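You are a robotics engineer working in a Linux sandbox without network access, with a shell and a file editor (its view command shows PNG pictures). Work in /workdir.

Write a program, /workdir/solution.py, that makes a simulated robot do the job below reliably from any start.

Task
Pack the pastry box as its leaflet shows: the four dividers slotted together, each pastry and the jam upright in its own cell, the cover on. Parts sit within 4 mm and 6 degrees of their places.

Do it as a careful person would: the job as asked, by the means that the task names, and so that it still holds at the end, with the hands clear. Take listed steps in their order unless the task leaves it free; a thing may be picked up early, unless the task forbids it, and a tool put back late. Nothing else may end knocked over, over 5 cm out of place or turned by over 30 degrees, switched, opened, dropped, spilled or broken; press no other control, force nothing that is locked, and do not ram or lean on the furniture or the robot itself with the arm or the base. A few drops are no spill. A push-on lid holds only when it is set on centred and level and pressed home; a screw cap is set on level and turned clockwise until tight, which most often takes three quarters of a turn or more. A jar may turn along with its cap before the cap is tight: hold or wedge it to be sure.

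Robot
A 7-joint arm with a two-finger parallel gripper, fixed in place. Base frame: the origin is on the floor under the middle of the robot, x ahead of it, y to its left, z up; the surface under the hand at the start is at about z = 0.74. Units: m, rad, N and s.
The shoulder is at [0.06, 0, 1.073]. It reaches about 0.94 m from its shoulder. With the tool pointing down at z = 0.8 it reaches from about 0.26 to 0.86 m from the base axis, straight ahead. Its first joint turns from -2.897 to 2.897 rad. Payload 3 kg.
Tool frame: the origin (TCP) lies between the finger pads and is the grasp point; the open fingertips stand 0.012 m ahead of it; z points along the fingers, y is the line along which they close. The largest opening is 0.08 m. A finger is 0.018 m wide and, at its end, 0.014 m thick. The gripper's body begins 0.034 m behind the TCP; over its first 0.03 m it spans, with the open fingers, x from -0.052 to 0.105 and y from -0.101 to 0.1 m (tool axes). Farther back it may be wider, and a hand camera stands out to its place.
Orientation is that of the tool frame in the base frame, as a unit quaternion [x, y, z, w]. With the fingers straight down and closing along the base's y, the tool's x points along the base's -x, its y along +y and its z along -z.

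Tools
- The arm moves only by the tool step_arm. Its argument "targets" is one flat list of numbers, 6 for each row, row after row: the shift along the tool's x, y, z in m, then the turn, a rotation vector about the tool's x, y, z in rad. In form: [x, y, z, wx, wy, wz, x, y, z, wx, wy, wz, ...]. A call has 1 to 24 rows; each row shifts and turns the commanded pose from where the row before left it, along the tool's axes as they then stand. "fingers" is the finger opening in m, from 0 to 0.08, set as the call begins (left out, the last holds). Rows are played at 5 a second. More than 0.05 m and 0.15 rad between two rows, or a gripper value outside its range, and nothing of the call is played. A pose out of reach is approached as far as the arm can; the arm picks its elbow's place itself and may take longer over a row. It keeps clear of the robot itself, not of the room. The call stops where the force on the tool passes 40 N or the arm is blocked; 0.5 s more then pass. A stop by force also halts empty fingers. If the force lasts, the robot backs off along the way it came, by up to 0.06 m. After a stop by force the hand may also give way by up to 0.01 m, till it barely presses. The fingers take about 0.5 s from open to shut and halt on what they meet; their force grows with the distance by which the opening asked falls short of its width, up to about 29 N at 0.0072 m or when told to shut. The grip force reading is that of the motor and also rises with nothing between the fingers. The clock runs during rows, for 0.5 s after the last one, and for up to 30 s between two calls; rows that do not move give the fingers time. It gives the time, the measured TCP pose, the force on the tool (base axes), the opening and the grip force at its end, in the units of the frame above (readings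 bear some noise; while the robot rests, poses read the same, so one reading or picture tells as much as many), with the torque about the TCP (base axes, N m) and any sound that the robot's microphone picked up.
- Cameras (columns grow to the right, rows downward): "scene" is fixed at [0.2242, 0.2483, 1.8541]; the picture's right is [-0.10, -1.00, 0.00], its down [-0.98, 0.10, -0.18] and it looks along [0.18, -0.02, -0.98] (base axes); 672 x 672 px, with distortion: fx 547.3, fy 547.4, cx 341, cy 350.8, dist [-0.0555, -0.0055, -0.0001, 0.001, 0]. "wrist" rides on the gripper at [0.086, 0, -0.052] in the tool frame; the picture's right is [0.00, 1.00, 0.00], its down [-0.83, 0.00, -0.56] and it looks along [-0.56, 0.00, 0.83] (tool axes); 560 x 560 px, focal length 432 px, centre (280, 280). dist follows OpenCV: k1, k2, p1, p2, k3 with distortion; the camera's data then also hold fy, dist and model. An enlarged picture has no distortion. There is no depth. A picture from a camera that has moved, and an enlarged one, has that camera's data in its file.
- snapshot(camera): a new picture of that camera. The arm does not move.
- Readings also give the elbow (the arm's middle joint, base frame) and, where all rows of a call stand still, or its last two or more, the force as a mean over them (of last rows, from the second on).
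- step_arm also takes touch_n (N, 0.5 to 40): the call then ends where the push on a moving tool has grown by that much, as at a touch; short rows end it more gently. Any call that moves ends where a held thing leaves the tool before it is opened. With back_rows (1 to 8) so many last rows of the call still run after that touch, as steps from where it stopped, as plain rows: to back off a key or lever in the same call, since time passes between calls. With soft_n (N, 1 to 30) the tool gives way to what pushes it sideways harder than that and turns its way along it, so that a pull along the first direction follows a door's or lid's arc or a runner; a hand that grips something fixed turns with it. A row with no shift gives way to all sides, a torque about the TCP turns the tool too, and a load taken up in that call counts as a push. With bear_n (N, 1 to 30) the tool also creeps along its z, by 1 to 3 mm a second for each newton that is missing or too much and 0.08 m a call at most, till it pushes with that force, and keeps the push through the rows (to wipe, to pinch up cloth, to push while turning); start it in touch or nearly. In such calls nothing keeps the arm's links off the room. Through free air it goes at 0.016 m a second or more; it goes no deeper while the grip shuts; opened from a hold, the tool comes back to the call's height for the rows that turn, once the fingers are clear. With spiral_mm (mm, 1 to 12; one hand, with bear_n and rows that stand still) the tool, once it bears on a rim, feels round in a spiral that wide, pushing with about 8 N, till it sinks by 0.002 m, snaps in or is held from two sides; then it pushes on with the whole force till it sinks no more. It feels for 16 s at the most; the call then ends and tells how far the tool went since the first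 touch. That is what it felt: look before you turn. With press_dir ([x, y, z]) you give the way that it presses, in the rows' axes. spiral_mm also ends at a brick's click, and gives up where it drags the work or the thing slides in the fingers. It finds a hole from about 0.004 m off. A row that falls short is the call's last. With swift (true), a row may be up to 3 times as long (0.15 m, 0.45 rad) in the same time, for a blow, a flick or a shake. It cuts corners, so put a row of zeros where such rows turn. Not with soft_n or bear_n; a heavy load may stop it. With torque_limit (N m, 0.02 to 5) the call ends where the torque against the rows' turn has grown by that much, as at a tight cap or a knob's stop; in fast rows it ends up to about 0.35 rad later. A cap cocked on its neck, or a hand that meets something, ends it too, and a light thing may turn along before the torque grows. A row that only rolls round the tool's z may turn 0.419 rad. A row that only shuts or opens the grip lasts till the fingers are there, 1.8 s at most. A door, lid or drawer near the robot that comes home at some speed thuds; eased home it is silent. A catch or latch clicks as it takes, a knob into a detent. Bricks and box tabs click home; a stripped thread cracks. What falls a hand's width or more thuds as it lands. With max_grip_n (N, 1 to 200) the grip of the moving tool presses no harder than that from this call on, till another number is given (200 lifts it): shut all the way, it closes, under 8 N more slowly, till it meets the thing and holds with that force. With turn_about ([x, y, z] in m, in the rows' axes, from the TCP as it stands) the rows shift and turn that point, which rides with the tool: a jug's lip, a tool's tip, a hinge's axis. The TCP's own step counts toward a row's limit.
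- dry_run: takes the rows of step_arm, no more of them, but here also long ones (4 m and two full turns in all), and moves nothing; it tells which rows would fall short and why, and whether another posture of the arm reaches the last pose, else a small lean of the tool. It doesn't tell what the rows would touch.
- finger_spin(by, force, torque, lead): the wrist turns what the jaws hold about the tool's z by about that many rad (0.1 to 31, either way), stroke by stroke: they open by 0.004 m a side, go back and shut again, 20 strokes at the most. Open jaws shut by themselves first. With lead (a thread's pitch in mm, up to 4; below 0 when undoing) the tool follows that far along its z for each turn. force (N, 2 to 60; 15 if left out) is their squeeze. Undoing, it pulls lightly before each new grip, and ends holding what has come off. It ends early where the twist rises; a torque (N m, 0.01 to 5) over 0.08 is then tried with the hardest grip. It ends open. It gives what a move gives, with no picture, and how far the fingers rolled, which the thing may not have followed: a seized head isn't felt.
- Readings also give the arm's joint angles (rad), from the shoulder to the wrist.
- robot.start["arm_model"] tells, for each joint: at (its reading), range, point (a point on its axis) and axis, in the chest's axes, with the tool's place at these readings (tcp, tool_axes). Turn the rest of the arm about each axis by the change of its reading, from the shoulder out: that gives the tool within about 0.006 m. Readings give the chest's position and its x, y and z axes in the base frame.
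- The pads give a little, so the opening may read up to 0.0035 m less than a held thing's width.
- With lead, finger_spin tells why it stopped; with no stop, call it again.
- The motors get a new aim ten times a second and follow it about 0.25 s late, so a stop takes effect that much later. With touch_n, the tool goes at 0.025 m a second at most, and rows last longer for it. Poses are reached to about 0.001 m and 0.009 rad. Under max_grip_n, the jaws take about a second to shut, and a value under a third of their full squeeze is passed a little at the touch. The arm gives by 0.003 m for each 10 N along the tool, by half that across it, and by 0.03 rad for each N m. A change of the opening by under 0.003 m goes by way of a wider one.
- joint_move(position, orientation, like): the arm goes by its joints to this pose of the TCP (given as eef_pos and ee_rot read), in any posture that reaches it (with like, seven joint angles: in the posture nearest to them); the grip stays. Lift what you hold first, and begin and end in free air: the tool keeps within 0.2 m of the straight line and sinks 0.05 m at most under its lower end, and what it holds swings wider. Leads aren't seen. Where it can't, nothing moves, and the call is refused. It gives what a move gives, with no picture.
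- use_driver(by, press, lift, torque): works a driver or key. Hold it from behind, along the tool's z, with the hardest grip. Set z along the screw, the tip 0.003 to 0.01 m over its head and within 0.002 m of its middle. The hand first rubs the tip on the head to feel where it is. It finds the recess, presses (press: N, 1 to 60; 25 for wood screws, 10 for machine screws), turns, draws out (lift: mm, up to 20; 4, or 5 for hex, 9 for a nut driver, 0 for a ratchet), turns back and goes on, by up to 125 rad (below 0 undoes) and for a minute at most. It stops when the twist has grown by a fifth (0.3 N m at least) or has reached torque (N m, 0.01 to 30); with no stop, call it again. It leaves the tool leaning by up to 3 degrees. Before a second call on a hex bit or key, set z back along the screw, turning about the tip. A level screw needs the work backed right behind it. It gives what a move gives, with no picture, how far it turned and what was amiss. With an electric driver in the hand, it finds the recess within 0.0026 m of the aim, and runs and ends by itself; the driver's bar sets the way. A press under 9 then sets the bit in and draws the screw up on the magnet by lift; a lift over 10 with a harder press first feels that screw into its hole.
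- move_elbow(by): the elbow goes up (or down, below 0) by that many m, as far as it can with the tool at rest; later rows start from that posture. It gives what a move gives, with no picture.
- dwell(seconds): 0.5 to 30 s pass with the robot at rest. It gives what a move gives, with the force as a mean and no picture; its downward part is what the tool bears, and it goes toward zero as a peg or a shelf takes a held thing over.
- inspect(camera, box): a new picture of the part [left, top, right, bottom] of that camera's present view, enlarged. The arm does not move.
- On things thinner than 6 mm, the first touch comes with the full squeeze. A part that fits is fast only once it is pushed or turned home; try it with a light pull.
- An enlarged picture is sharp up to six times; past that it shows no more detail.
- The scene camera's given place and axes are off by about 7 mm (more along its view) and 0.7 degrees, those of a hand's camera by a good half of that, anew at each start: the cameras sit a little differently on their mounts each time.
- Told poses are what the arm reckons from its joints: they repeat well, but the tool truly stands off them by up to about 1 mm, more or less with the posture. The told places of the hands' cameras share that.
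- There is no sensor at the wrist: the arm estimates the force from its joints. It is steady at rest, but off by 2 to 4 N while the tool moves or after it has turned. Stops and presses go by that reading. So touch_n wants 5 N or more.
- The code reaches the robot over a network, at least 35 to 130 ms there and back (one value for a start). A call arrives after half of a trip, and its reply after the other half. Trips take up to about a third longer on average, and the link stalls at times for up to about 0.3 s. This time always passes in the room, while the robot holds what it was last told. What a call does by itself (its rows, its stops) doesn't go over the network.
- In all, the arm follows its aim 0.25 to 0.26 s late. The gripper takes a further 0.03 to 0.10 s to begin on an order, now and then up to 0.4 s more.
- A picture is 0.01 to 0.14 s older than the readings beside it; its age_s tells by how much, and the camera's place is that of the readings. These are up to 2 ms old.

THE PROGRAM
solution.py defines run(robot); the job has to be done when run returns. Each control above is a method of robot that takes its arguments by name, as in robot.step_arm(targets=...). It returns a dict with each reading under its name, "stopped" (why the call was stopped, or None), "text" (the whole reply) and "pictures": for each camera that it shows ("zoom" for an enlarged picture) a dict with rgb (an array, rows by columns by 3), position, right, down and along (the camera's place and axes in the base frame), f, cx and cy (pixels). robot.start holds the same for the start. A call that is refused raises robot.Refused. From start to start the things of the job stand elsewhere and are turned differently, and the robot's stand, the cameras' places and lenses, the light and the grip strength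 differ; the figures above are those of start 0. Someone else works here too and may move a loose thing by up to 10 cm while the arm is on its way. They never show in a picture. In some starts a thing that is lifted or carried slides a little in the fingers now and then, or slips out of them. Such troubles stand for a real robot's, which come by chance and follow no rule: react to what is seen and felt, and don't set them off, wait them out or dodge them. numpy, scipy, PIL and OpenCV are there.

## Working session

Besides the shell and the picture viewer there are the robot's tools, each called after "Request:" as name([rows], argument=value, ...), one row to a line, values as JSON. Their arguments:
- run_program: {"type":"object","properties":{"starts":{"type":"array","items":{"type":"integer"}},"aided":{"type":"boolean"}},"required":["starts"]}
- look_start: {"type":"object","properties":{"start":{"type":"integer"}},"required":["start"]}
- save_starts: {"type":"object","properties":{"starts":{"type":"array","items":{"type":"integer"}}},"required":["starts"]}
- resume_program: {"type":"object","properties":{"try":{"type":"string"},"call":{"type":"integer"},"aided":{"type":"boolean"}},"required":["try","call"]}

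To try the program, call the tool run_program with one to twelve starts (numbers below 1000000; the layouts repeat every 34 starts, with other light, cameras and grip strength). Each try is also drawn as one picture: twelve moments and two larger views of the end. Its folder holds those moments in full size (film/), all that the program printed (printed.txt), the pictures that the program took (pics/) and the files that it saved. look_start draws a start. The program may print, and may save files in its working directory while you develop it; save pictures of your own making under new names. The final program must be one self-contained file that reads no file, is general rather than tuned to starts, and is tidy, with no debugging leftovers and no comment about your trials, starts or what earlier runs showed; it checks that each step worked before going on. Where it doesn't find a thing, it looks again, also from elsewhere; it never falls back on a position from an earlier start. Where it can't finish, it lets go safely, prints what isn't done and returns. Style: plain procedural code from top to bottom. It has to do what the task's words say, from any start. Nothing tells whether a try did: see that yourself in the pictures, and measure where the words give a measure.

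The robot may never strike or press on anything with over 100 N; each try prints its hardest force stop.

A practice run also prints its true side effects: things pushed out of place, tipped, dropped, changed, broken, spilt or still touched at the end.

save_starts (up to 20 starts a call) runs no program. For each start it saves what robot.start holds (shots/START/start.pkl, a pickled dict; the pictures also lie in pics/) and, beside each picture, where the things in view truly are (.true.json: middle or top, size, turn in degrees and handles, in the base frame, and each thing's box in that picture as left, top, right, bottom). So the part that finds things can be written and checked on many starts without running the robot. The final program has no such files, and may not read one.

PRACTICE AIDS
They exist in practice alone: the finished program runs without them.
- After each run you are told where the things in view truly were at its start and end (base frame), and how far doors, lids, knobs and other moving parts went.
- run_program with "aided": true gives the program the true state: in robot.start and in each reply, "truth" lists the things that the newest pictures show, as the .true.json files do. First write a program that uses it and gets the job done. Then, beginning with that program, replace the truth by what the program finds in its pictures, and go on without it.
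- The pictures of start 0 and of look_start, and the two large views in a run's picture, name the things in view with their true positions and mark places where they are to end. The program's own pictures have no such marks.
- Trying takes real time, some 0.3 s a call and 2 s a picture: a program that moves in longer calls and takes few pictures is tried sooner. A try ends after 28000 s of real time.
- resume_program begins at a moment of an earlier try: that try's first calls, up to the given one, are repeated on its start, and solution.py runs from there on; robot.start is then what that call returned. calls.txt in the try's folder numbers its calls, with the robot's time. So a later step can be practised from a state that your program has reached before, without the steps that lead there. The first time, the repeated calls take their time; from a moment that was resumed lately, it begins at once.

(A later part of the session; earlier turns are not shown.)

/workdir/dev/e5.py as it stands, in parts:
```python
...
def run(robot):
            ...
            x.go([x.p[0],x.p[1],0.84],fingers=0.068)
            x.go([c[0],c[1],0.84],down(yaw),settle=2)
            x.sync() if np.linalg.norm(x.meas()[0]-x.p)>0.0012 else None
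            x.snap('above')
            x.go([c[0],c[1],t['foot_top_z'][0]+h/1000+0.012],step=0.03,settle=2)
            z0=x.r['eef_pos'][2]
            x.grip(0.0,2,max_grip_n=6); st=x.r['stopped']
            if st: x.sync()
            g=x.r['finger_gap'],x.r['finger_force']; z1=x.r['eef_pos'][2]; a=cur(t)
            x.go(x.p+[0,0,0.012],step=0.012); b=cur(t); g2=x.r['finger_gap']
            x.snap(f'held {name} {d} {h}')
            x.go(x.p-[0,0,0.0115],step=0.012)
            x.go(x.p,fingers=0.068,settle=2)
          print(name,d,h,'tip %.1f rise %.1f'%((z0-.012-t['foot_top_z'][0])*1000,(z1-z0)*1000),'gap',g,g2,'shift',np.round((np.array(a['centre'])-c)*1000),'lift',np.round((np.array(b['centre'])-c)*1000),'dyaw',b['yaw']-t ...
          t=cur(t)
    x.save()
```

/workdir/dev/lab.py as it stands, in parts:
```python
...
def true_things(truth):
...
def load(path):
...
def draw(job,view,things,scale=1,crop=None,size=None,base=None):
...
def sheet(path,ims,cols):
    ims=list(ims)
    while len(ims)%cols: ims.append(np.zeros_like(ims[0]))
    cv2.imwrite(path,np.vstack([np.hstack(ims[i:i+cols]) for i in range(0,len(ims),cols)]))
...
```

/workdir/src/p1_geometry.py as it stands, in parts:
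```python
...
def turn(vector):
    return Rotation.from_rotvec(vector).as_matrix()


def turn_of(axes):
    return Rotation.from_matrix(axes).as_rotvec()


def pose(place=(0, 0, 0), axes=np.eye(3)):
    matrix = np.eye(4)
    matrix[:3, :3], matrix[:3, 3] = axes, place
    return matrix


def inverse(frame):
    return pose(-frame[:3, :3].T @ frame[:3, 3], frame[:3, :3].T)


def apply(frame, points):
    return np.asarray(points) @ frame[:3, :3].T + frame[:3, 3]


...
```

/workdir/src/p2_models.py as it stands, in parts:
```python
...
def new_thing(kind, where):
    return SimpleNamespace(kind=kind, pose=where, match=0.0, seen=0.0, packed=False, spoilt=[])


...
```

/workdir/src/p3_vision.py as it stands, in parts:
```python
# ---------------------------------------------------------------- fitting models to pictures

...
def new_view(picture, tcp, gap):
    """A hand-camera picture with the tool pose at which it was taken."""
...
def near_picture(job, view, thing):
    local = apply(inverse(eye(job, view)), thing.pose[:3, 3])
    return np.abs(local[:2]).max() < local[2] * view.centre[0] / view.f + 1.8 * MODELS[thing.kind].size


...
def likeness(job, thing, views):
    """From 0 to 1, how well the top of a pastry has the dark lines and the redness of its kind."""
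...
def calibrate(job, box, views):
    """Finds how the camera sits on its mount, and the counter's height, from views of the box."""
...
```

View /workdir/view/m.png

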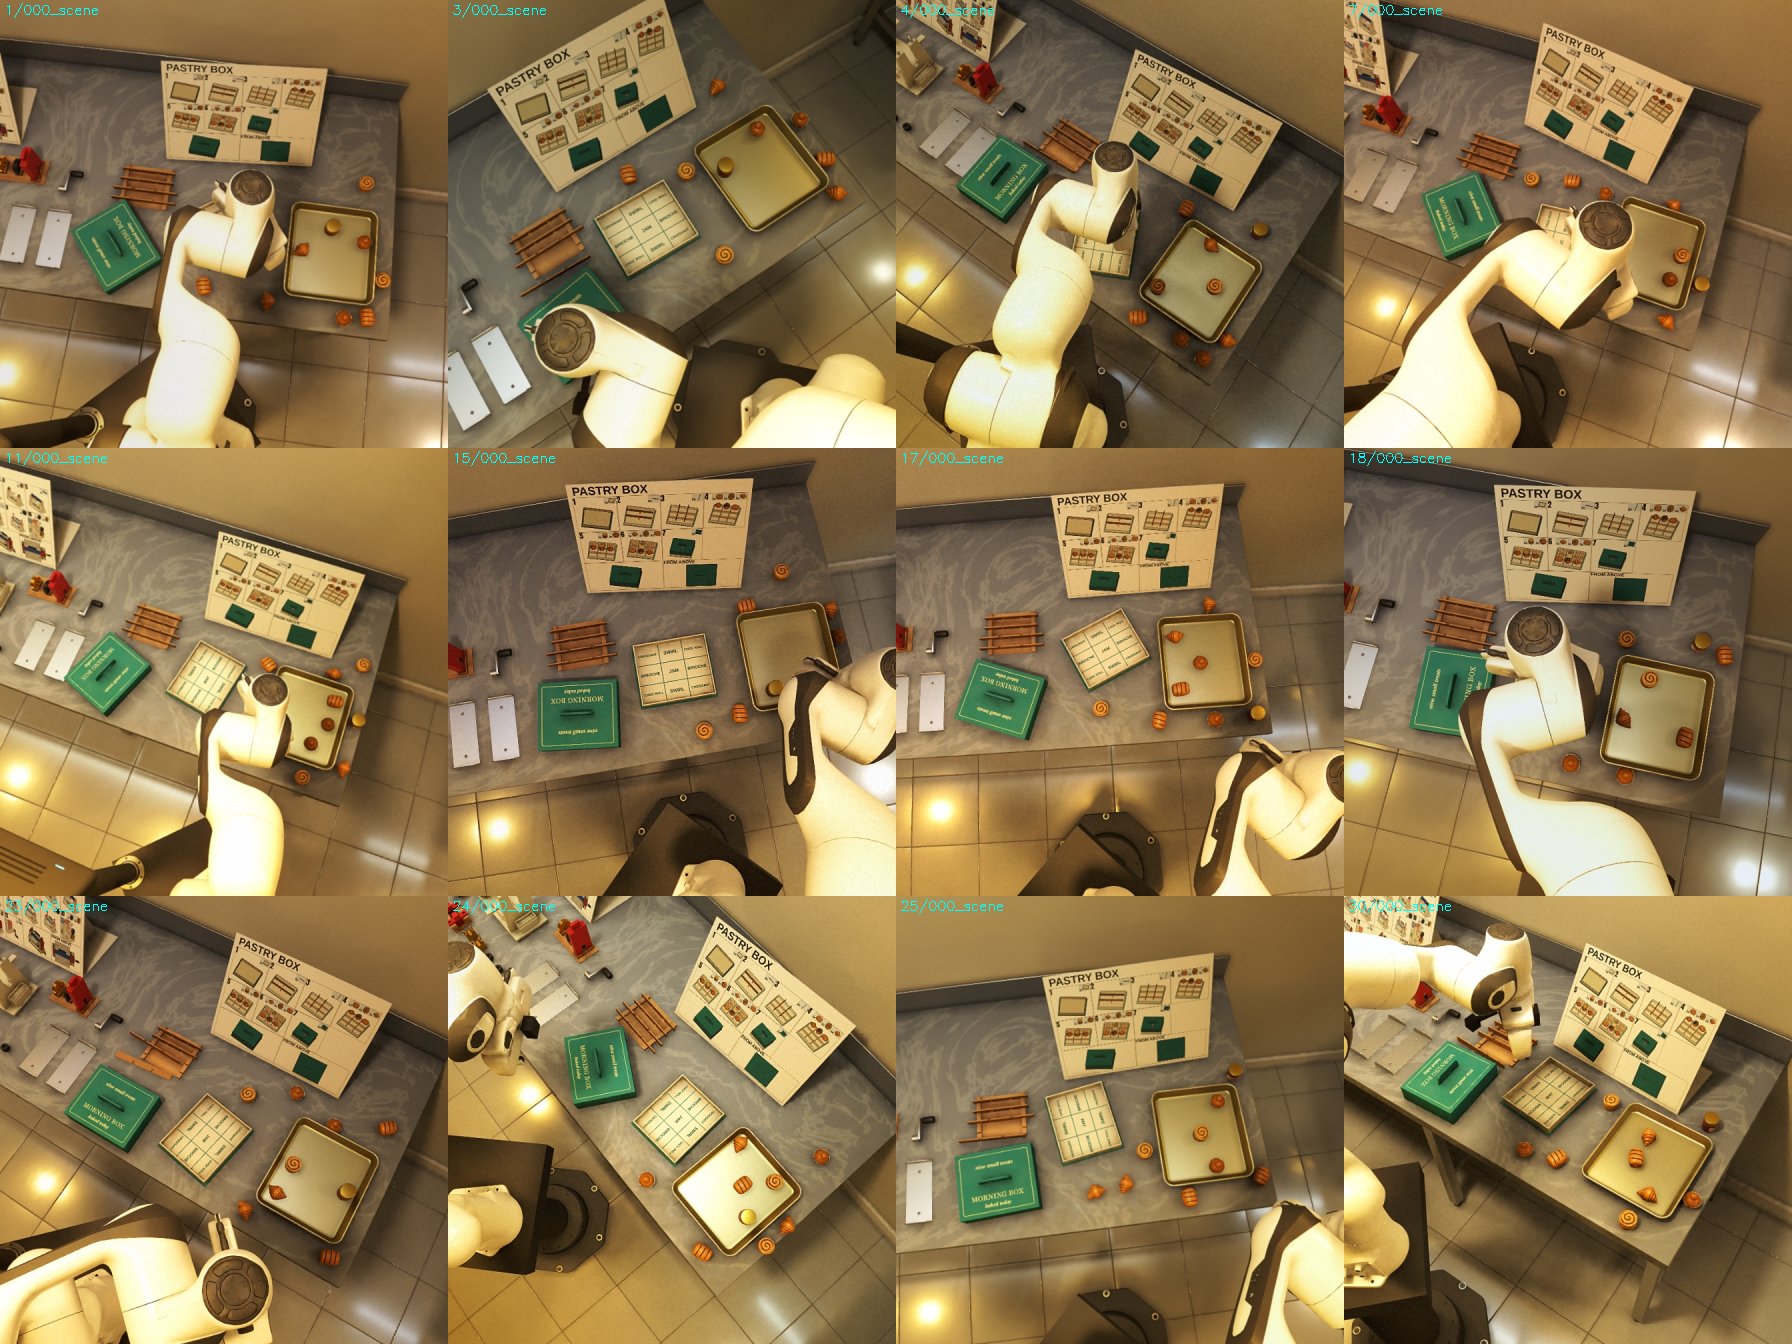

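```bash
cd /workdir; df -h . | tail -1; du -sh runs/*; ls runs/009_start12 runs/009_start12/pics | head -30; head -c 600 runs/009_start12/calls.txt; python - <<'E'
import pickle
L=pickle.load(open('/workdir/runs/009_start23/log.pkl','rb'))
for t in L[1]['truth'][:30]: print(t)
E
grep -h -i "stopped\|left the" runs/00[5-8]*/printed.txt runs/00[5-8]*/calls.txt | head
```

```text
/dev/vda        252G  2.1G   80G   3% /
1.1M	runs/002_start1
9.8M	runs/004_start0
51M	runs/005_start2
106M	runs/006_start9
84M	runs/007_start9
86M	runs/008_start2
35M	runs/009_start12
36M	runs/009_start14
36M	runs/009_start23
35M	runs/009_start24
35M	runs/009_start25
37M	runs/009_start26
runs/009_start12:
calls.txt
film
film.png
log.pkl
pics
printed.txt
solution.py

runs/009_start12/pics:
000_scene.json
000_scene.png
000_wrist.json
000_wrist.png
004_wrist.json
004_wrist.png
006_wrist.json
006_wrist.png
007_zoom.json
007_zoom.png
008_zoom.json
008_zoom.png
009_zoom.json
009_zoom.png
010_zoom.json
010_zoom.png
013_wrist.json
013_wrist.png
014_zoom.json
014_zoom.png
1 1.2 s step_arm
2 5.0 s step_arm
3 5.1 s snapshot
4 8.0 s step_arm
5 8.1 s snapshot
6 8.2 s inspect
7 8.3 s inspect
8 8.5 s inspect
9 8.6 s inspect
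10 11.4 s step_arm
11 11.5 s snapshot
12 11.7 s inspect
13 11.8 s inspect
14 11.9 s inspect
15 12.0 s inspect
16 12.2 s snapshot
17 15.4 s step_arm
18 15.5 s snapshot
19 18.8 s step_arm
20 18.9 s snapshot
21 21.1 s step_arm
22 21.2 s snapshot
23 24.9 s step_arm
24 25.0 s snapshot
25 28.4 s step_arm
26 28.5 s snapshot
27 30.6 s step_arm
28 30.7 s snapshot
29 33.9 s step_arm
30 34.0 s snapshot
31 37.7 s step_arm
32 37.8 s snapshot
33 41.4 s step_arm{'name': 'pastry box', 'centre': [0.396, 0.359, 0.752], 'size': [0.204, 0.174, 0.025], 'yaw': -146.0, 'tilt': 0, 'foot_top_z': [0.74, 0.765]}
{'name': 'long divider', 'centre': [0.271, 0.623, 0.742], 'size': [0.184, 0.003, 0.02], 'yaw': -40.0, 'tilt': 93, 'foot_top_z': [0.74, 0.745]}
{'name': 'short divider', 'centre': [0.371, 0.654, 0.752], 'size': [0.154, 0.003, 0.02], 'yaw': -45.0, 'tilt': 180, 'foot_top_z': [0.742, 0.762]}
{'name': 'long divider', 'centre': [0.315, 0.667, 0.752], 'size': [0.184, 0.003, 0.02], 'yaw': -48.0, 'tilt': 0, 'foot_top_z': [0.741, 0.762]}
{'name': 'short divider', 'centre': [0.392, 0.675, 0.752], 'size': [0.154, 0.003, 0.02], 'yaw': -45.0, 'tilt': 180, 'foot_top_z': [0.742, 0.762]}
{'name': 'mini chocolate roll', 'centre': [0.617, -0.021, 0.755], 'size': [0.048, 0.038, 0.031], 'yaw': -22.0, 'tilt': 0, 'foot_top_z': [0.74, 0.771]}
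{'name': 'mini cinnamon swirl', 'centre': [0.601, 0.226, 0.756], 'size': [0.042, 0.042, 0.03], 'yaw': -54.0, 'tilt': 0, 'foot_top_z': [0.741, 0.771]}
{'name': 'mini croissant', 'centre': [0.449, 0.146, 0.756], 'size': [0.055, 0.038, 0.032], 'yaw': 93.0, 'tilt': 0, 'foot_top_z': [0.74, 0.772]}
{'name': 'mini brioche', 'centre': [0.673, 0.421, 0.759], 'size': [0.042, 0.042, 0.039], 'yaw': -2.0, 'tilt': 0, 'foot_top_z': [0.74, 0.779]}
{'name': 'mini jam pot', 'centre': [0.709, 0.121, 0.762], 'size': [0.04, 0.04, 0.042], 'yaw': 156.0, 'tilt': 0, 'foot_top_z': [0.741, 0.783]}
{'name': 'mini brioche', 'centre': [0.742, 0.302, 0.759], 'size': [0.042, 0.042, 0.039], 'yaw': -60.0, 'tilt': 0, 'foot_top_z': [0.74, 0.779]}
{'name': 'mini croissant', 'centre': [0.537, 0.166, 0.757], 'size': [0.055, 0.038, 0.032], 'yaw': -51.0, 'tilt': 0, 'foot_top_z': [0.741, 0.773]}
{'name': 'mini cinnamon swirl', 'centre': [0.539, 0.449, 0.755], 'size': [0.042, 0.042, 0.03], 'yaw': -139.0, 'tilt': 0, 'foot_top_z': [0.74, 0.77]}
{'name': 'mini chocolate roll', 'centre': [0.88, 0.258, 0.755], 'size': [0.048, 0.038, 0.031], 'yaw': 174.0, 'tilt': 0, 'foot_top_z': [0.74, 0.771]}
{'name': 'box cover', 'centre': [0.171, 0.502, 0.779], 'size': [0.2, 0.17, 0.078], 'yaw': -45.0, 'tilt': 0, 'foot_top_z': [0.74, 0.818]}
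place t 50.5 at [0.4452 0.3779 0.7604] err mm [-0.5  1.2  1.9] mrad [1. 2. 1.] F [-0.1, -0.5, -0.1] gap 0.0024 34.1 stopped in row 9: the force on the tool changed by as much as was asked; the commanded pose now lies on the row's line, as far along as the tool got stopped in row 9: the force on the tool changed by as much as was asked; the commanded pose now lies on the row's line, as far along as the tool got
place t 68.8 at [0.4101 0.3386 0.762 ] err mm [-0.2  1.3  3.5] mrad [1. 2. 1.] F [-0.9, 1.0, 0.0] gap 0.0024 34.1 stopped in row 9: the force on the tool changed by as much as was asked; the commanded pose now lies on the row's line, as far along as the tool got stopped in row 9: the force on the tool changed by as much as was asked; the commanded pose now lies on the row's line, as far along as the tool got
place t 88.3 at [0.4513 0.3373 0.7641] err mm [-0.1  1.4  4.6] mrad [0. 0. 7.] F [0.0, -0.2, -0.7] gap 0.002 34.0 stopped in row 9: the force on the tool changed by as much as was asked; the commanded pose now lies on the row's line, as far along as the tool got stopped in row 9: the force on the tool changed by as much as was asked; the commanded pose now lies on the row's line, as far along as the tool got
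down short divider t 97.4 at [0.3561 0.6407 0.7951] err mm [-0.9  0.7 35.1] mrad [3. 3. 6.] F [0.6, 1.0, -2.2] gap 0.0139 0.0 stopped in row 6: the force on the tool passed its limit at 40 N (the readings are from after the stop); the commanded pose is now the measured one stops so far: 1, the hardest at 40 N stopped in row 6: the force on the tool passed its limit at 40 N (the readings are from after the stop); the commanded pose is now the measured one
place t 18.6 at [0.4452 0.3766 0.7593] err mm [-0.5 -0.1  0.8] mrad [-2.  1. -3.] F [-0.5, -1.3, 0.9] gap 0.0024 34.3 stopped in row 9: the force on the tool changed by as much a
place t 37.1 at [0.4101 0.338  0.7602] err mm [-0.2  0.7  1.7] mrad [-6.  2.  1.] F [0.9, -0.3, 0.4] gap 0.0024 34.5 stopped in row 9: the force on the tool changed by as much a
place t 77.0 at [0.4398 0.4184 0.7615] err mm [-0.3  0.9  2. ] mrad [-6.  4. -2.] F [-0.4, -0.1, 0.9] gap 0.0024 34.4 stopped in row 9: the force on the tool changed by as much a
grip 0.0 t 91.3 [0.7023, 0.0123, 0.7842] F [-0.9, 0.0, 2.4] gap 0.0 26.9 stopped in row 2: the held thing left the tool; the commanded pose is now the measured one
place t 169.5 at [0.3829 0.4014 0.7817] err mm [1.7 2.2 8.7] mrad [-4.  1. -5.] F [-1.2, 1.4, 0.7] gap 0.0177 12.5 stopped in row 9: the force on the tool changed by as much a
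place t 191.1 at [0.4302 0.3586 0.7797] err mm [2.2 1.6 0.7] mrad [-7.  3. -8.] F [-0.5, 0.5, 2.4] gap 0.0381 13.5 stopped in row 9: the force on the tool changed by as much a
```

Request:
run_program(starts=[9], aided=true)

```text
start 9: the program ran to its end; ended at 3 s after 2 calls; force stops 0; side effects: none; picture: runs/010_start9/film.png
truly, at the start (base frame, m): pastry box middle [0.428, 0.357, 0.752], turned -42.0 degrees; long divider middle [0.293, 0.576, 0.752], turned -45.0 degrees; short divider middle [0.336, 0.619, 0.752], turned -45.0 degrees; long divider middle [0.315, 0.598, 0.752], turned -45.0 degrees; short divider middle [0.357, 0.64, 0.752], turned -45.0 degrees; mini chocolate roll middle [0.56, -0.046, 0.755], turned -146.0 degrees; mini cinnamon swirl middle [0.347, 0.228, 0.755], turned 177.0 degrees; mini croissant middle [0.702, 0.011, 0.756], turned -143.0 degrees; mini brioche middle [0.626, 0.352, 0.759], turned 21.0 degrees; mini jam pot middle [0.623, 0.252, 0.762], turned 91.0 degrees; mini brioche middle [0.395, 0.171, 0.759], turned -77.0 degrees; mini croissant middle [0.76, 0.271, 0.756], turned 6.0 degrees; mini cinnamon swirl middle [0.617, 0.14, 0.756], turned 5.0 degrees; mini chocolate roll middle [0.541, 0.101, 0.757], turned -159.0 degrees; box cover middle [0.21, 0.47, 0.779], turned 31.0 degrees
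truly, at the end (base frame, m): pastry box middle [0.428, 0.357, 0.752], turned -42.0 degrees; long divider middle [0.293, 0.576, 0.752], turned -45.0 degrees; short divider middle [0.336, 0.619, 0.752], turned -45.0 degrees; long divider middle [0.315, 0.598, 0.752], turned -45.0 degrees; short divider middle [0.357, 0.64, 0.752], turned -45.0 degrees; mini chocolate roll middle [0.56, -0.046, 0.755], turned -146.0 degrees; mini cinnamon swirl middle [0.347, 0.228, 0.755], turned 177.0 degrees; mini croissant middle [0.702, 0.011, 0.756], turned -143.0 degrees; mini brioche middle [0.626, 0.352, 0.759], turned 21.0 degrees; mini jam pot middle [0.623, 0.252, 0.762], turned 91.0 degrees; mini brioche middle [0.395, 0.171, 0.759], turned -77.0 degrees; mini croissant middle [0.76, 0.271, 0.756], turned 6.0 degrees; mini cinnamon swirl middle [0.617, 0.14, 0.756], turned 5.0 degrees; mini chocolate roll middle [0.541, 0.101, 0.757], turned -159.0 degrees; box cover middle [0.21, 0.47, 0.779], turned 31.0 degrees
np.r_[step[:3, 3], turn_of(step[:3, :3])])
                                   ~~~~~~~^^^^^^^^^^^^^^
  File "solution.py", line 27, in turn_of
    return Rotation.from_matrix(axes).as_rotvec()
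           ~~~~~~~~~~~~~~~~~~~~^^^^^^
  File "scipy/spatial/transform/_rotation.pyx", line 1143, in scipy.spatial.transform._rotation.Rotation.from_matrix
ValueError: Non-positive determinant (left-handed or null coordinate frame) in rotation matrix 0: [[ 1.11473168e+20 -9.49398410e+19  9.31611039e+19]
 [-9.49398410e+19  8.08586868e+19 -7.93437625e+19]
 [ 9.31611039e+19 -7.93437625e+19  7.78572232e+19]].
```

```bash
cd /workdir; python - <<'E'
p='/workdir/src/p7_motion.py'; s=open(p).read()
s=s.replace('''    return a @ pose(share * apply(inverse(a), b[:3, 3]), turn(share * turn_of(a[:3, :3].T @ b[:3, :3])))
''','''    axes = turn(turn_of(a[:3, :3])) @ turn(share * turn_of(a[:3, :3].T @ b[:3, :3]))
    return pose(a[:3, 3] + share * (b[:3, 3] - a[:3, 3]), axes)
''')
s=s.replace('''            step = inverse(at) @ between(at, goal, 1 / left)
            rows.append(np.r_[step[:3, 3], turn_of(step[:3, :3])])
            at = at @ step
''','''            before, at = at, between(at, goal, 1 / left)
            step = inverse(before) @ at
            rows.append(np.r_[step[:3, 3], turn_of(step[:3, :3])])
''')
open(p,'w').write(s)
E
python dev/build.py debug
```

```text
1695 lines
```

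Request:
run_program(starts=[9], aided=true)

```text
start 9: the program ran to its end; ended at 246 s after 126 calls; force stops 0; side effects: treat short0 is still touched; picture: runs/011_start9/film.png
truly, at the start (base frame, m): pastry box middle [0.428, 0.357, 0.752], turned -42.0 degrees; long divider middle [0.293, 0.576, 0.752], turned -45.0 degrees; short divider middle [0.336, 0.619, 0.752], turned -45.0 degrees; long divider middle [0.315, 0.598, 0.752], turned -45.0 degrees; short divider middle [0.357, 0.64, 0.752], turned -45.0 degrees; mini chocolate roll middle [0.56, -0.046, 0.755], turned -146.0 degrees; mini cinnamon swirl middle [0.347, 0.228, 0.755], turned 177.0 degrees; mini croissant middle [0.702, 0.011, 0.756], turned -143.0 degrees; mini brioche middle [0.626, 0.352, 0.759], turned 21.0 degrees; mini jam pot middle [0.623, 0.252, 0.762], turned 91.0 degrees; mini brioche middle [0.395, 0.171, 0.759], turned -77.0 degrees; mini croissant middle [0.76, 0.271, 0.756], turned 6.0 degrees; mini cinnamon swirl middle [0.617, 0.14, 0.756], turned 5.0 degrees; mini chocolate roll middle [0.541, 0.101, 0.757], turned -159.0 degrees; box cover middle [0.21, 0.47, 0.779], turned 31.0 degrees
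truly, at the end (base frame, m): pastry box middle [0.428, 0.357, 0.752], turned -42.0 degrees; long divider middle [0.41, 0.338, 0.753], turned -42.0 degrees; short divider middle [0.392, 0.321, 0.977], turned -136.0 degrees; long divider middle [0.446, 0.377, 0.753], turned -42.0 degrees; short divider middle [0.405, 0.379, 0.753], turned -132.0 degrees; mini chocolate roll middle [0.56, -0.046, 0.755], turned -146.0 degrees; mini cinnamon swirl middle [0.347, 0.228, 0.755], turned 177.0 degrees; mini croissant middle [0.702, 0.011, 0.756], turned -143.0 degrees; mini brioche middle [0.626, 0.352, 0.759], turned 21.0 degrees; mini jam pot middle [0.623, 0.252, 0.762], turned 91.0 degrees; mini brioche middle [0.395, 0.171, 0.759], turned -77.0 degrees; mini croissant middle [0.76, 0.271, 0.756], turned 6.0 degrees; mini cinnamon swirl middle [0.617, 0.14, 0.756], turned 5.0 degrees; mini chocolate roll middle [0.541, 0.101, 0.757], turned -159.0 degrees; box cover middle [0.21, 0.47, 0.779], turned 31.0 degrees; leaflet middle [0.593, 0.593, 0.873], turned -48.0 degrees
Stopped: no place was found to set the short divider down. Not done: short divider, croissant, swirl, chocolate roll, brioche, jam, brioche, chocolate roll, swirl, croissant, cover
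```

```bash
cd /workdir; cat runs/011_start9/debug.txt
```

```text
 13   25   found leafl@[526 529 740] m0.74 s0.74 
 13   25   found box@[430 356 740] m0.84 s1.00 err[2 -1 0] -180deg
 13   25   found cover@[212 470 740] m0.79 s1.00 err[2 0 0] 0deg
 30   59   = calibrate 10 of 13 table 0.7399 mount [-2.1 -3.6 0.8] box@[428 357 740] m0.84 s1.00 err[-0 -0 0] -180deg 
 30   59   found leafl@[523 529 740] m0.81 s0.73 err[1 1 0] 0deg
 30   59   found cover@[210 470 740] m0.80 s1.00 err[-0 0 -0] 1deg
 30   59   found pan@[617 140 740] m0.91 s1.00 
 30   59   found rack@[325 608 740] m0.93 s0.99 
 30   59   found brioc@[626 352 740] m0.92 s1.00 err[0 0 0]
 30   59   found choco@[560 -46 740] m0.92 s1.00 err[0 -0 0] -2deg
 30   59   found swirl@[347 228 740] m0.89 s1.00 err[-0 -0 -0]
 30   59   found crois@[703 11 740] m0.88 s1.00 err[1 -0 -0] -2deg
 30   59   found crois@[759 271 740] m0.87 s1.00 err[-1 0 -0] 0deg
 30   59   found choco@[541 101 741] m0.86 s1.00 err[0 0 -0] -1deg
 30   59   found swirl@[617 141 741] m0.86 s1.00 err[-0 1 0]
 30   59   found brioc@[394 171 740] m0.86 s1.00 err[-1 0 0]
 30   59   found jam@[623 253 741] m0.62 s1.00 err[0 1 0]
 30   59 = get_bearings missing ['long divider', 'short divider'] (57s)
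 30   59 fill 0 long divider ---------- real 57s
 30   59   find_missing long divider lost []
 36   90     found rack@[325 608 740] m0.90 s1.00 
 36   90     found long @[293 576 752] m0.89 s0.91 err[-0 0 -0] 0deg
 36   90     found long @[314 598 752] m0.86 s0.88 err[-1 -0 -0] 0deg
 36   90     found short@[357 640 752] m0.82 s0.87 err[-0 0 -0] 0deg
 36   90     found short@[336 619 752] m0.82 s0.84 err[-0 -0 -0] 0deg
 36   90   = find_missing [] (16s)
 39   97   pick_up long @[314 598 752] m0.83 s0.85 err[-1 -0 -0] 0deg u0 tip-1 across90 lean0 spin1.2 r0.65 cost0.7 gap14 
 41  101     refit approach True long @[314 598 752] m0.85 s0.88 err[-1 -0 -0] 0deg moved 0.3 0.1
 41  101     refit approach True long @[314 598 752] m0.85 s0.88 err[-1 -0 -0] 0deg moved 0.1 0.0
 41  101     refit approach True cover@[209 470 740] m0.75 s0.54 err[-1 -0 -0] 1deg moved 0.1 0.0
 47  111   = pick_up True gap 2.0 (7s)
 49  114   hold long @[445 377 805] m0.48 s0.40 err[-0 1 -0] 0deg gap 2.0 
 49  114   refit hover_over True box@[427 357 740] m0.87 s0.59 err[-1 0 0] 0deg moved 0.1 0.0
 51  118   STOP stopped in row 4: the force on the tool changed by as much as was aske [0.4451 0.3769 0.7643] [0.3 -1.1 0.8] 0.002
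 52  119   = lower True drop 0.0 off [0.3 -0.2 0.1] F [0.2 -0.9 1.2] 
 57  127     refit check_laid True long @[445 377 753] m0.83 s0.88 err[-1 1 -0] 0deg moved 0.1 0.1
 57  127     refit check_laid True box@[428 357 740] m0.94 s0.88 err[-0 0 0] 0deg moved 0.1 0.0
 57  127   = check_laid long @[445 377 753] m0.83 s0.88 err[-1 1 -0] 0deg misfit 0.09 
 57  127 fill 1 long divider ---------- real 97s
 60  132   pick_up long @[293 576 752] m0.85 s0.86 err[0 0 -0] 0deg u62 tip-1 across90 lean0 spin1.1 r0.65 cost1.8 gap14 
 62  136     refit approach True long @[293 576 752] m0.74 s0.57 err[-0 0 -0] -0deg moved 0.2 0.1
 62  136     refit approach True long @[293 576 752] m0.84 s0.86 err[-0 0 -0] 0deg moved 0.1 0.1
 62  136     refit approach True cover@[209 470 740] m0.77 s0.60 err[-1 -0 -0] 0deg moved 0.1 0.0
 68  146   = pick_up True gap 2.0 (8s)
 70  149   hold long @[410 338 805] m0.70 s0.35 err[0 -0 -1] 1deg gap 2.0 
 70  149   refit hover_over True box@[428 357 740] m0.96 s0.32 err[-0 0 0] 0deg moved 0.3 0.0
 73  155   = lower True drop 0.0 off [-0.4 0.2 -0.7] F [-0.6 0.8 0.3] (5s)
 78  162     refit check_laid True long @[409 338 753] m0.77 s0.88 err[-1 1 -0] 0deg moved 0.5 0.0
 78  162     refit check_laid True box@[427 357 740] m0.96 s0.75 err[-1 0 0] 0deg moved 0.3 0.0
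 78  162   = check_laid long @[409 338 753] m0.77 s0.88 err[-1 1 -0] 0deg misfit 0.19 
 78  162 fill 2 short divider ---------- real 122s
 81  169   pick_up short@[357 640 752] m0.80 s0.85 err[-0 -0 -0] 0deg u42 tip-1 across90 lean12 spin1.2 r0.72 cost1.6 gap14 
 83  173     refit approach True short@[358 639 752] m0.80 s0.66 err[1 -1 -0] 0deg moved 1.1 0.0
 83  173     refit approach True short@[357 639 752] m0.75 s0.85 err[0 -1 -0] 0deg moved 0.2 0.0
 83  173     refit approach True cover@[209 470 740] m0.74 s0.37 err[-1 -0 -0] 0deg moved 0.0 0.0
 89  183   = pick_up True gap 2.4 (10s)
 91  187   hold short@[403 378 805] m0.06 s0.40 err[-2 -0 0] -1deg gap 2.4 
 91  187   refit hover_over True box@[427 357 740] m0.94 s0.30 err[-1 0 0] 0deg moved 0.1 0.0
 93  191   STOP stopped in row 4: the force on the tool changed by as much as was aske [0.4334 0.4109 0.7644] [1.2 -0.8 2.0] 0.0024
 94  193   = lower True drop 0.0 off [0.4 0.3 0.1] F [0.7 -1.1 1.8] 
 99  199     refit check_laid True short@[404 378 753] m0.69 s0.80 err[-1 -1 -0] 0deg moved 0.8 0.2
 99  199     refit check_laid True box@[428 358 740] m0.86 s0.65 err[-0 1 0] 0deg moved 0.6 0.1
 99  199   = check_laid short@[404 378 753] m0.69 s0.80 err[-1 -1 -0] 0deg misfit 0.24 
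 99  199 fill 3 short divider ---------- real 151s
102  206   pick_up short@[336 619 752] m0.82 s0.85 err[-0 -0 -0] 0deg u42 tip-1 across90 lean0 spin1.1 r0.69 cost1.7 gap14 
104  210     refit approach True short@[336 618 752] m0.75 s0.67 err[0 -1 -0] -0deg moved 1.0 0.1
104  210     refit approach True short@[336 618 752] m0.77 s0.82 err[0 -1 -0] 0deg moved 0.5 0.1
104  210     refit approach True cover@[209 470 740] m0.76 s0.46 err[-1 -0 -0] 1deg moved 0.0 0.0
110  220   = pick_up True gap 2.0 (7s)
112  224   hold short@[451 337 807] m0.45 s0.43 err[-1 0 -0] 0deg gap 2.0 
112  224   refit hover_over None box@[428 358 740] m0.94 s0.19 err[-0 1 0] 0deg moved 0.0 0.0
114  227   refit hover_over True box@[428 358 740] m0.96 s0.60 err[-0 1 0] 0deg moved 0.2 0.0
116  230   hold short@[452 337 805] m0.49 s0.43 err[-1 -0 -0] 0deg gap 2.0 
116  230   refit hover_over None box@[428 358 740] m0.94 s0.19 err[-0 1 0] 0deg moved 0.0 0.0
118  233   refit hover_over True box@[428 358 740] m0.96 s0.60 err[-0 1 0] 0deg moved 0.1 0.0
120  236   hold short@[451 337 805] m0.44 s0.43 err[-1 -0 0] 0deg gap 2.0 
120  236   refit hover_over None box@[428 358 740] m0.94 s0.20 err[-0 1 0] 0deg moved 0.0 0.0
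122  240   refit hover_over True box@[428 358 740] m0.96 s0.60 err[-0 1 0] 0deg moved 0.0 0.0
124  243   hold short@[452 337 805] m0.50 s0.43 err[-1 -0 0] 0deg gap 2.0 
124  243   refit hover_over None box@[428 358 740] m0.95 s0.19 err[-0 1 0] 0deg moved 0.0 0.0
126  246   refit hover_over True box@[428 358 740] m0.96 s0.60 err[-0 1 0] 0deg moved 0.1 0.0
126  246   put_away held
126  246 END real 184s
```

```bash
cd /workdir; sed -i 's/if thing.match < 0.5 or thing.seen < 0.2:/if thing.match < 0.5 or thing.seen < 0.08:/' src/p8_scene.py
cat > dev/replay.py <<'E'
# usage: exec after lab.py; replay(run_dir, stop_at_call) -> job at that call (raises Stop inside)
class Stop(BaseException): pass
class Fake:
    replay=1
    class Refused(Exception): pass
    def __init__(s,d,stop=10**9):
        s.L=pickle.load(open(d+'/calls.pkl','rb')); s.i=0; s.stop=stop; s.start=s.full(s.L[0][2])
    def full(s,r):
        r=dict(r); r['pictures']={k:dict(p,rgb=cv2.imdecode(p['rgb'],1)) for k,p in r.get('pictures',{}).items()}; return r
    def __getattr__(s,name):
        def call(**k):
            s.i+=1
            if s.i>s.stop or s.i>=len(s.L): raise Stop()
            n,k0,r=s.L[s.i]
            if n!=name: print('DIVERGED at',s.i,n,name); raise Stop()
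            return s.full(r)
        return call
def rundir(x): return sorted(glob.glob('/workdir/runs/%s*'%x))[-1] if not os.path.isdir(x) else x
def views_of(d):
    """dict call number -> view (with rgb, truth)"""
    L=pickle.load(open(rundir(d)+'/calls.pkl','rb')); V={}; last=L[0][2]
    for i,(n,k,r) in enumerate(L):
        if 'eef_pos' in r: last=r
        if n=='snapshot' and 'wrist' in r['pictures']:
            p=dict(r['pictures']['wrist']); p['rgb']=cv2.imdecode(p['rgb'],1)
            v=new_view(p,last['eef_pos'],last['finger_gap']); v.rgb=p['rgb']; v.truth=r.get('truth'); v.n=i; V[i]=v
    return V
def job_of(d,V=None):
    """job calibrated from the run's first views, using truth for the box's start"""
    V=V or views_of(d); first=[V[k] for k in sorted(V)[:13]]
    T=[]
    for v in first:
        for t in v.truth or []:
            if not any(t['name']==u['name'] and np.linalg.norm(np.array(t['centre'])-u['centre'])<.003 for u in T): T.append(t)
    T=true_things(T); box=[t for t in T if t.kind=='box'][0]
    job=SimpleNamespace(mount=MOUNT.copy(),things=[],doubt=.004,table=.74,mistakes=[],held=None,lost=[],neutral=np.median([v.usual[1] for v in first[:5]]))
    b=new_thing('box',box.pose.copy()); job.q=calibrate(job,b,first); job.doubt=.001; job.box=b
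    return job,V,T
E
cat >> dev/lab.py <<'E'
exec(open('/workdir/dev/replay.py').read())
E
cat > dev/t14.py <<'E'
exec(open('dev/lab.py').read())
job,V,T=job_of(sys.argv[1]); S=[V[k] for k in sorted(V)[:5]]
job.things=[t for t in T if t.kind in('pan','box')]
t=[t for t in T if t.kind=='jam'][0]; fit(job,t,S,.004); print(t.match,likeness(job,t,S))
ims=[draw(job,v,[t] if d else [],crop=(t.pose[:3,3]+.02*Z,.045),size=300) for d in (0,1) for v in S if near_picture(job,v,t)]
sheet('view/a.png',ims,len(ims)//2)
sheet('view/b.png',[v.rgb[:,:,::-1] for v in S],3)
E
python dev/t14.py 011_start9
```

```text
Traceback (most recent call last):
  File "/workdir/dev/t14.py", line 2, in <module>
    job,V,T=job_of(sys.argv[1]); S=[V[k] for k in sorted(V)[:5]]
            ~~~~~~^^^^^^^^^^^^^
  File "<string>", line 30, in job_of
  File "<string>", line 21, in views_of
FileNotFoundError: [Errno 2] No such file or directory: '/workdir/runs/011_start9/calls.pkl'
```

View /workdir/view/b.png

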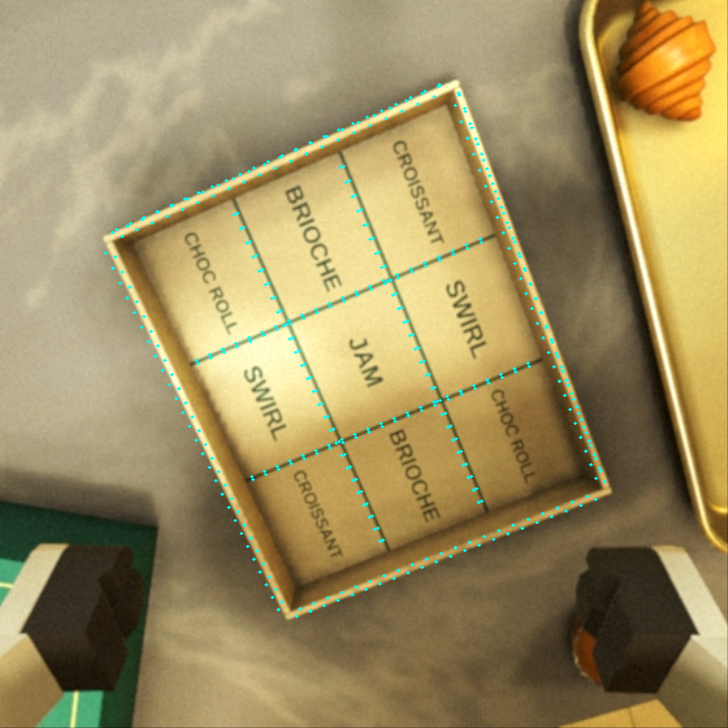

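```bash
cd /workdir; sed -i "s/if not getattr(robot,'replay',0): pickle/if type(robot).__name__!='Fake': pickle/" dev/hook.py; ls runs/011_start9; python dev/build.py debug
```

```text
calls.txt
debug.txt
film
film.png
pics
printed.txt
solution.py
1695 lines
```

Request:
run_program(starts=[9,2,5,6], aided=true)

```text
start 9: the program ran to its end; ended at 413 s after 214 calls; force stops 0; side effects: none; picture: runs/012_start9/film.png
truly, at the start (base frame, m): pastry box middle [0.428, 0.357, 0.752], turned -42.0 degrees; long divider middle [0.293, 0.576, 0.752], turned -45.0 degrees; short divider middle [0.336, 0.619, 0.752], turned -45.0 degrees; long divider middle [0.315, 0.598, 0.752], turned -45.0 degrees; short divider middle [0.357, 0.64, 0.752], turned -45.0 degrees; mini chocolate roll middle [0.56, -0.046, 0.755], turned -146.0 degrees; mini cinnamon swirl middle [0.347, 0.228, 0.755], turned 177.0 degrees; mini croissant middle [0.702, 0.011, 0.756], turned -143.0 degrees; mini brioche middle [0.626, 0.352, 0.759], turned 21.0 degrees; mini jam pot middle [0.623, 0.252, 0.762], turned 91.0 degrees; mini brioche middle [0.395, 0.171, 0.759], turned -77.0 degrees; mini croissant middle [0.76, 0.271, 0.756], turned 6.0 degrees; mini cinnamon swirl middle [0.617, 0.14, 0.756], turned 5.0 degrees; mini chocolate roll middle [0.541, 0.101, 0.757], turned -159.0 degrees; box cover middle [0.21, 0.47, 0.779], turned 31.0 degrees
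truly, at the end (base frame, m): pastry box middle [0.43, 0.36, 0.752], turned -42.0 degrees; long divider middle [0.412, 0.34, 0.753], turned -42.0 degrees; short divider middle [0.454, 0.338, 0.753], turned -132.0 degrees; long divider middle [0.448, 0.379, 0.753], turned -42.0 degrees; short divider middle [0.407, 0.381, 0.753], turned -132.0 degrees; mini chocolate roll middle [0.513, 0.357, 0.758], turned 138.0 degrees; mini cinnamon swirl middle [0.347, 0.228, 0.755], turned 177.0 degrees; mini croissant middle [0.702, 0.011, 0.756], turned -143.0 degrees; mini brioche middle [0.382, 0.403, 0.762], turned -21.0 degrees; mini jam pot middle [0.61, 0.191, 0.762], turned 93.0 degrees; mini brioche middle [0.395, 0.171, 0.759], turned -77.0 degrees; mini croissant middle [0.417, 0.438, 0.759], turned -33.0 degrees; mini cinnamon swirl middle [0.466, 0.4, 0.758], turned -37.0 degrees; mini chocolate roll middle [0.541, 0.101, 0.757], turned -159.0 degrees; box cover middle [0.21, 0.47, 0.779], turned 31.0 degrees; pastry pan middle [0.617, 0.14, 0.753], turned -45.0 degrees
Stopped: the jam did not get into its place. Not done: jam, brioche, chocolate roll, swirl, croissant, cover

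start 2: the program ran to its end; ended at 994 s after 593 calls; force stops 0; side effects: none; picture: runs/012_start2/film.png
truly, at the start (base frame, m): pastry box middle [0.427, 0.41, 0.752], turned -44.0 degrees; long divider middle [0.293, 0.647, 0.752], turned -45.0 degrees; short divider middle [0.336, 0.689, 0.752], turned -45.0 degrees; long divider middle [0.428, 0.67, 0.75], turned -45.0 degrees; short divider middle [0.357, 0.711, 0.752], turned -45.0 degrees; mini chocolate roll middle [0.241, 0.383, 0.755], turned 60.0 degrees; mini cinnamon swirl middle [0.506, 0.211, 0.756], turned -100.0 degrees; mini croissant middle [0.574, 0.173, 0.757], turned -9.0 degrees; mini brioche middle [0.585, 0.468, 0.759], turned 62.0 degrees; mini jam pot middle [0.614, 0.106, 0.762], turned -45.0 degrees; mini brioche middle [0.474, 0.113, 0.759], turned -76.0 degrees; mini croissant middle [0.599, 0.015, 0.756], turned -75.0 degrees; mini cinnamon swirl middle [0.757, 0.115, 0.755], turned -81.0 degrees; mini chocolate roll middle [0.581, 0.285, 0.757], turned -122.0 degrees; box cover middle [0.166, 0.562, 0.779], turned 116.0 degrees; feed shelf middle [0.03, 0.709, 0.75], turned 45.0 degrees
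truly, at the end (base frame, m): pastry box middle [0.429, 0.414, 0.752], turned -44.0 degrees; long divider middle [0.447, 0.434, 0.753], turned -44.0 degrees; short divider middle [0.406, 0.437, 0.753], turned -134.0 degrees; long divider middle [0.41, 0.396, 0.753], turned -44.0 degrees; short divider middle [0.451, 0.393, 0.753], turned -134.0 degrees; mini chocolate roll middle [0.425, 0.418, 0.758], turned 100.0 degrees; mini cinnamon swirl middle [0.506, 0.211, 0.756], turned -100.0 degrees; mini croissant middle [0.574, 0.173, 0.757], turned -9.0 degrees; mini brioche middle [0.383, 0.457, 0.762], turned 93.0 degrees; mini jam pot middle [0.289, 0.337, 0.761], turned -142.0 degrees; mini brioche middle [0.474, 0.113, 0.759], turned -76.0 degrees; mini croissant middle [0.42, 0.494, 0.759], turned -38.0 degrees; mini cinnamon swirl middle [0.464, 0.451, 0.758], turned -124.0 degrees; mini chocolate roll middle [0.511, 0.409, 0.758], turned -42.0 degrees; box cover middle [0.166, 0.562, 0.779], turned 116.0 degrees; pastry pan middle [0.617, 0.211, 0.753], turned -45.0 degrees
Stopped: the jam did not get into its place. Not done: jam, brioche, chocolate roll, swirl, croissant, cover

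start 5: the program ran to its end; ended at 373 s after 204 calls; force stops 0; side effects: none; picture: runs/012_start5/film.png
truly, at the start (base frame, m): pastry box middle [0.297, 0.45, 0.752], turned 71.0 degrees; long divider middle [0.223, 0.718, 0.752], turned -45.0 degrees; short divider middle [0.265, 0.76, 0.752], turned -45.0 degrees; long divider middle [0.244, 0.739, 0.752], turned -45.0 degrees; short divider middle [0.286, 0.781, 0.752], turned -45.0 degrees; mini chocolate roll middle [0.659, 0.18, 0.755], turned -139.0 degrees; mini cinnamon swirl middle [0.554, 0.27, 0.756], turned 158.0 degrees; mini croissant middle [0.388, 0.606, 0.756], turned -17.0 degrees; mini brioche middle [0.345, 0.255, 0.759], turned -136.0 degrees; mini jam pot middle [0.501, 0.231, 0.762], turned -51.0 degrees; mini brioche middle [0.763, 0.352, 0.759], turned 178.0 degrees; mini cinnamon swirl middle [0.71, 0.406, 0.755], turned 174.0 degrees; mini chocolate roll middle [0.478, 0.543, 0.755], turned -19.0 degrees; box cover middle [0.088, 0.636, 0.779], turned -27.0 degrees; pastry pan middle [0.546, 0.281, 0.753], turned -45.0 degrees; leaflet middle [0.58, 0.703, 0.873], turned -41.0 degrees
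truly, at the end (base frame, m): pastry box middle [0.293, 0.451, 0.752], turned 70.0 degrees; long divider middle [0.268, 0.46, 0.753], turned -110.0 degrees; short divider middle [0.283, 0.422, 0.753], turned -19.0 degrees; long divider middle [0.319, 0.442, 0.753], turned -110.0 degrees; short divider middle [0.304, 0.48, 0.753], turned -19.0 degrees; mini chocolate roll middle [0.263, 0.528, 0.758], turned -108.0 degrees; mini cinnamon swirl middle [0.244, 0.467, 0.758], turned 137.0 degrees; mini croissant middle [0.224, 0.407, 0.759], turned 68.0 degrees; mini brioche middle [0.271, 0.39, 0.762], turned -125.0 degrees; mini jam pot middle [0.501, 0.231, 0.762], turned -51.0 degrees; mini brioche middle [0.763, 0.352, 0.759], turned 178.0 degrees; mini croissant middle [0.466, 0.129, 0.756], turned 76.0 degrees; mini cinnamon swirl middle [0.71, 0.406, 0.755], turned 174.0 degrees; mini chocolate roll middle [0.478, 0.543, 0.755], turned -19.0 degrees; box cover middle [0.088, 0.636, 0.779], turned -27.0 degrees; pastry pan middle [0.546, 0.281, 0.753], turned -45.0 degrees
Stopped: the jam did not get into its place. Not done: jam, brioche, chocolate roll, swirl, croissant, cover

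start 6: the program ran to its end; ended at 892 s after 580 calls; force stops 0; side effects: none; picture: runs/012_start6/film.png
truly, at the start (base frame, m): pastry box middle [0.391, 0.476, 0.752], turned 29.0 degrees; long divider middle [0.262, 0.678, 0.752], turned -45.0 degrees; short divider middle [0.301, 0.725, 0.752], turned -45.0 degrees; long divider middle [0.279, 0.704, 0.752], turned -45.0 degrees; short divider middle [0.322, 0.746, 0.752], turned -45.0 degrees; mini chocolate roll middle [0.477, 0.243, 0.757], turned -38.0 degrees; mini cinnamon swirl middle [0.554, 0.305, 0.756], turned 53.0 degrees; mini croissant middle [0.64, 0.292, 0.757], turned -12.0 degrees; mini brioche middle [0.355, 0.252, 0.759], turned 159.0 degrees; mini jam pot middle [0.725, 0.189, 0.761], turned -47.0 degrees; mini brioche middle [0.548, 0.051, 0.759], turned -109.0 degrees; mini croissant middle [0.437, 0.161, 0.756], turned 73.0 degrees; mini cinnamon swirl middle [0.699, 0.393, 0.755], turned -84.0 degrees; mini chocolate roll middle [0.603, 0.176, 0.757], turned -36.0 degrees; box cover middle [0.121, 0.594, 0.779], turned -148.0 degrees; pastry pan middle [0.581, 0.246, 0.753], turned -45.0 degrees
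truly, at the end (base frame, m): pastry box middle [0.39, 0.477, 0.752], turned 29.0 degrees; long divider middle [0.403, 0.454, 0.753], turned 29.0 degrees; short divider middle [0.363, 0.462, 0.753], turned -61.0 degrees; long divider middle [0.377, 0.501, 0.753], turned 29.0 degrees; short divider middle [0.418, 0.492, 0.753], turned -61.0 degrees; mini chocolate roll middle [0.476, 0.243, 0.757], turned -38.0 degrees; mini cinnamon swirl middle [0.554, 0.305, 0.756], turned 53.0 degrees; mini croissant middle [0.308, 0.491, 0.759], turned 21.0 degrees; mini brioche middle [0.378, 0.304, 0.759], turned -175.0 degrees; mini jam pot middle [0.39, 0.477, 0.764], turned 117.0 degrees; mini brioche middle [0.334, 0.447, 0.762], turned -170.0 degrees; mini croissant middle [0.437, 0.161, 0.756], turned 73.0 degrees; mini cinnamon swirl middle [0.365, 0.523, 0.758], turned -56.0 degrees; mini chocolate roll middle [0.419, 0.554, 0.758], turned 29.0 degrees; box cover middle [0.121, 0.594, 0.779], turned -148.0 degrees; pastry pan middle [0.581, 0.246, 0.753], turned -45.0 degrees
Stopped: the brioche did not get into its place. Not done: brioche, chocolate roll, swirl, croissant, cover
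```

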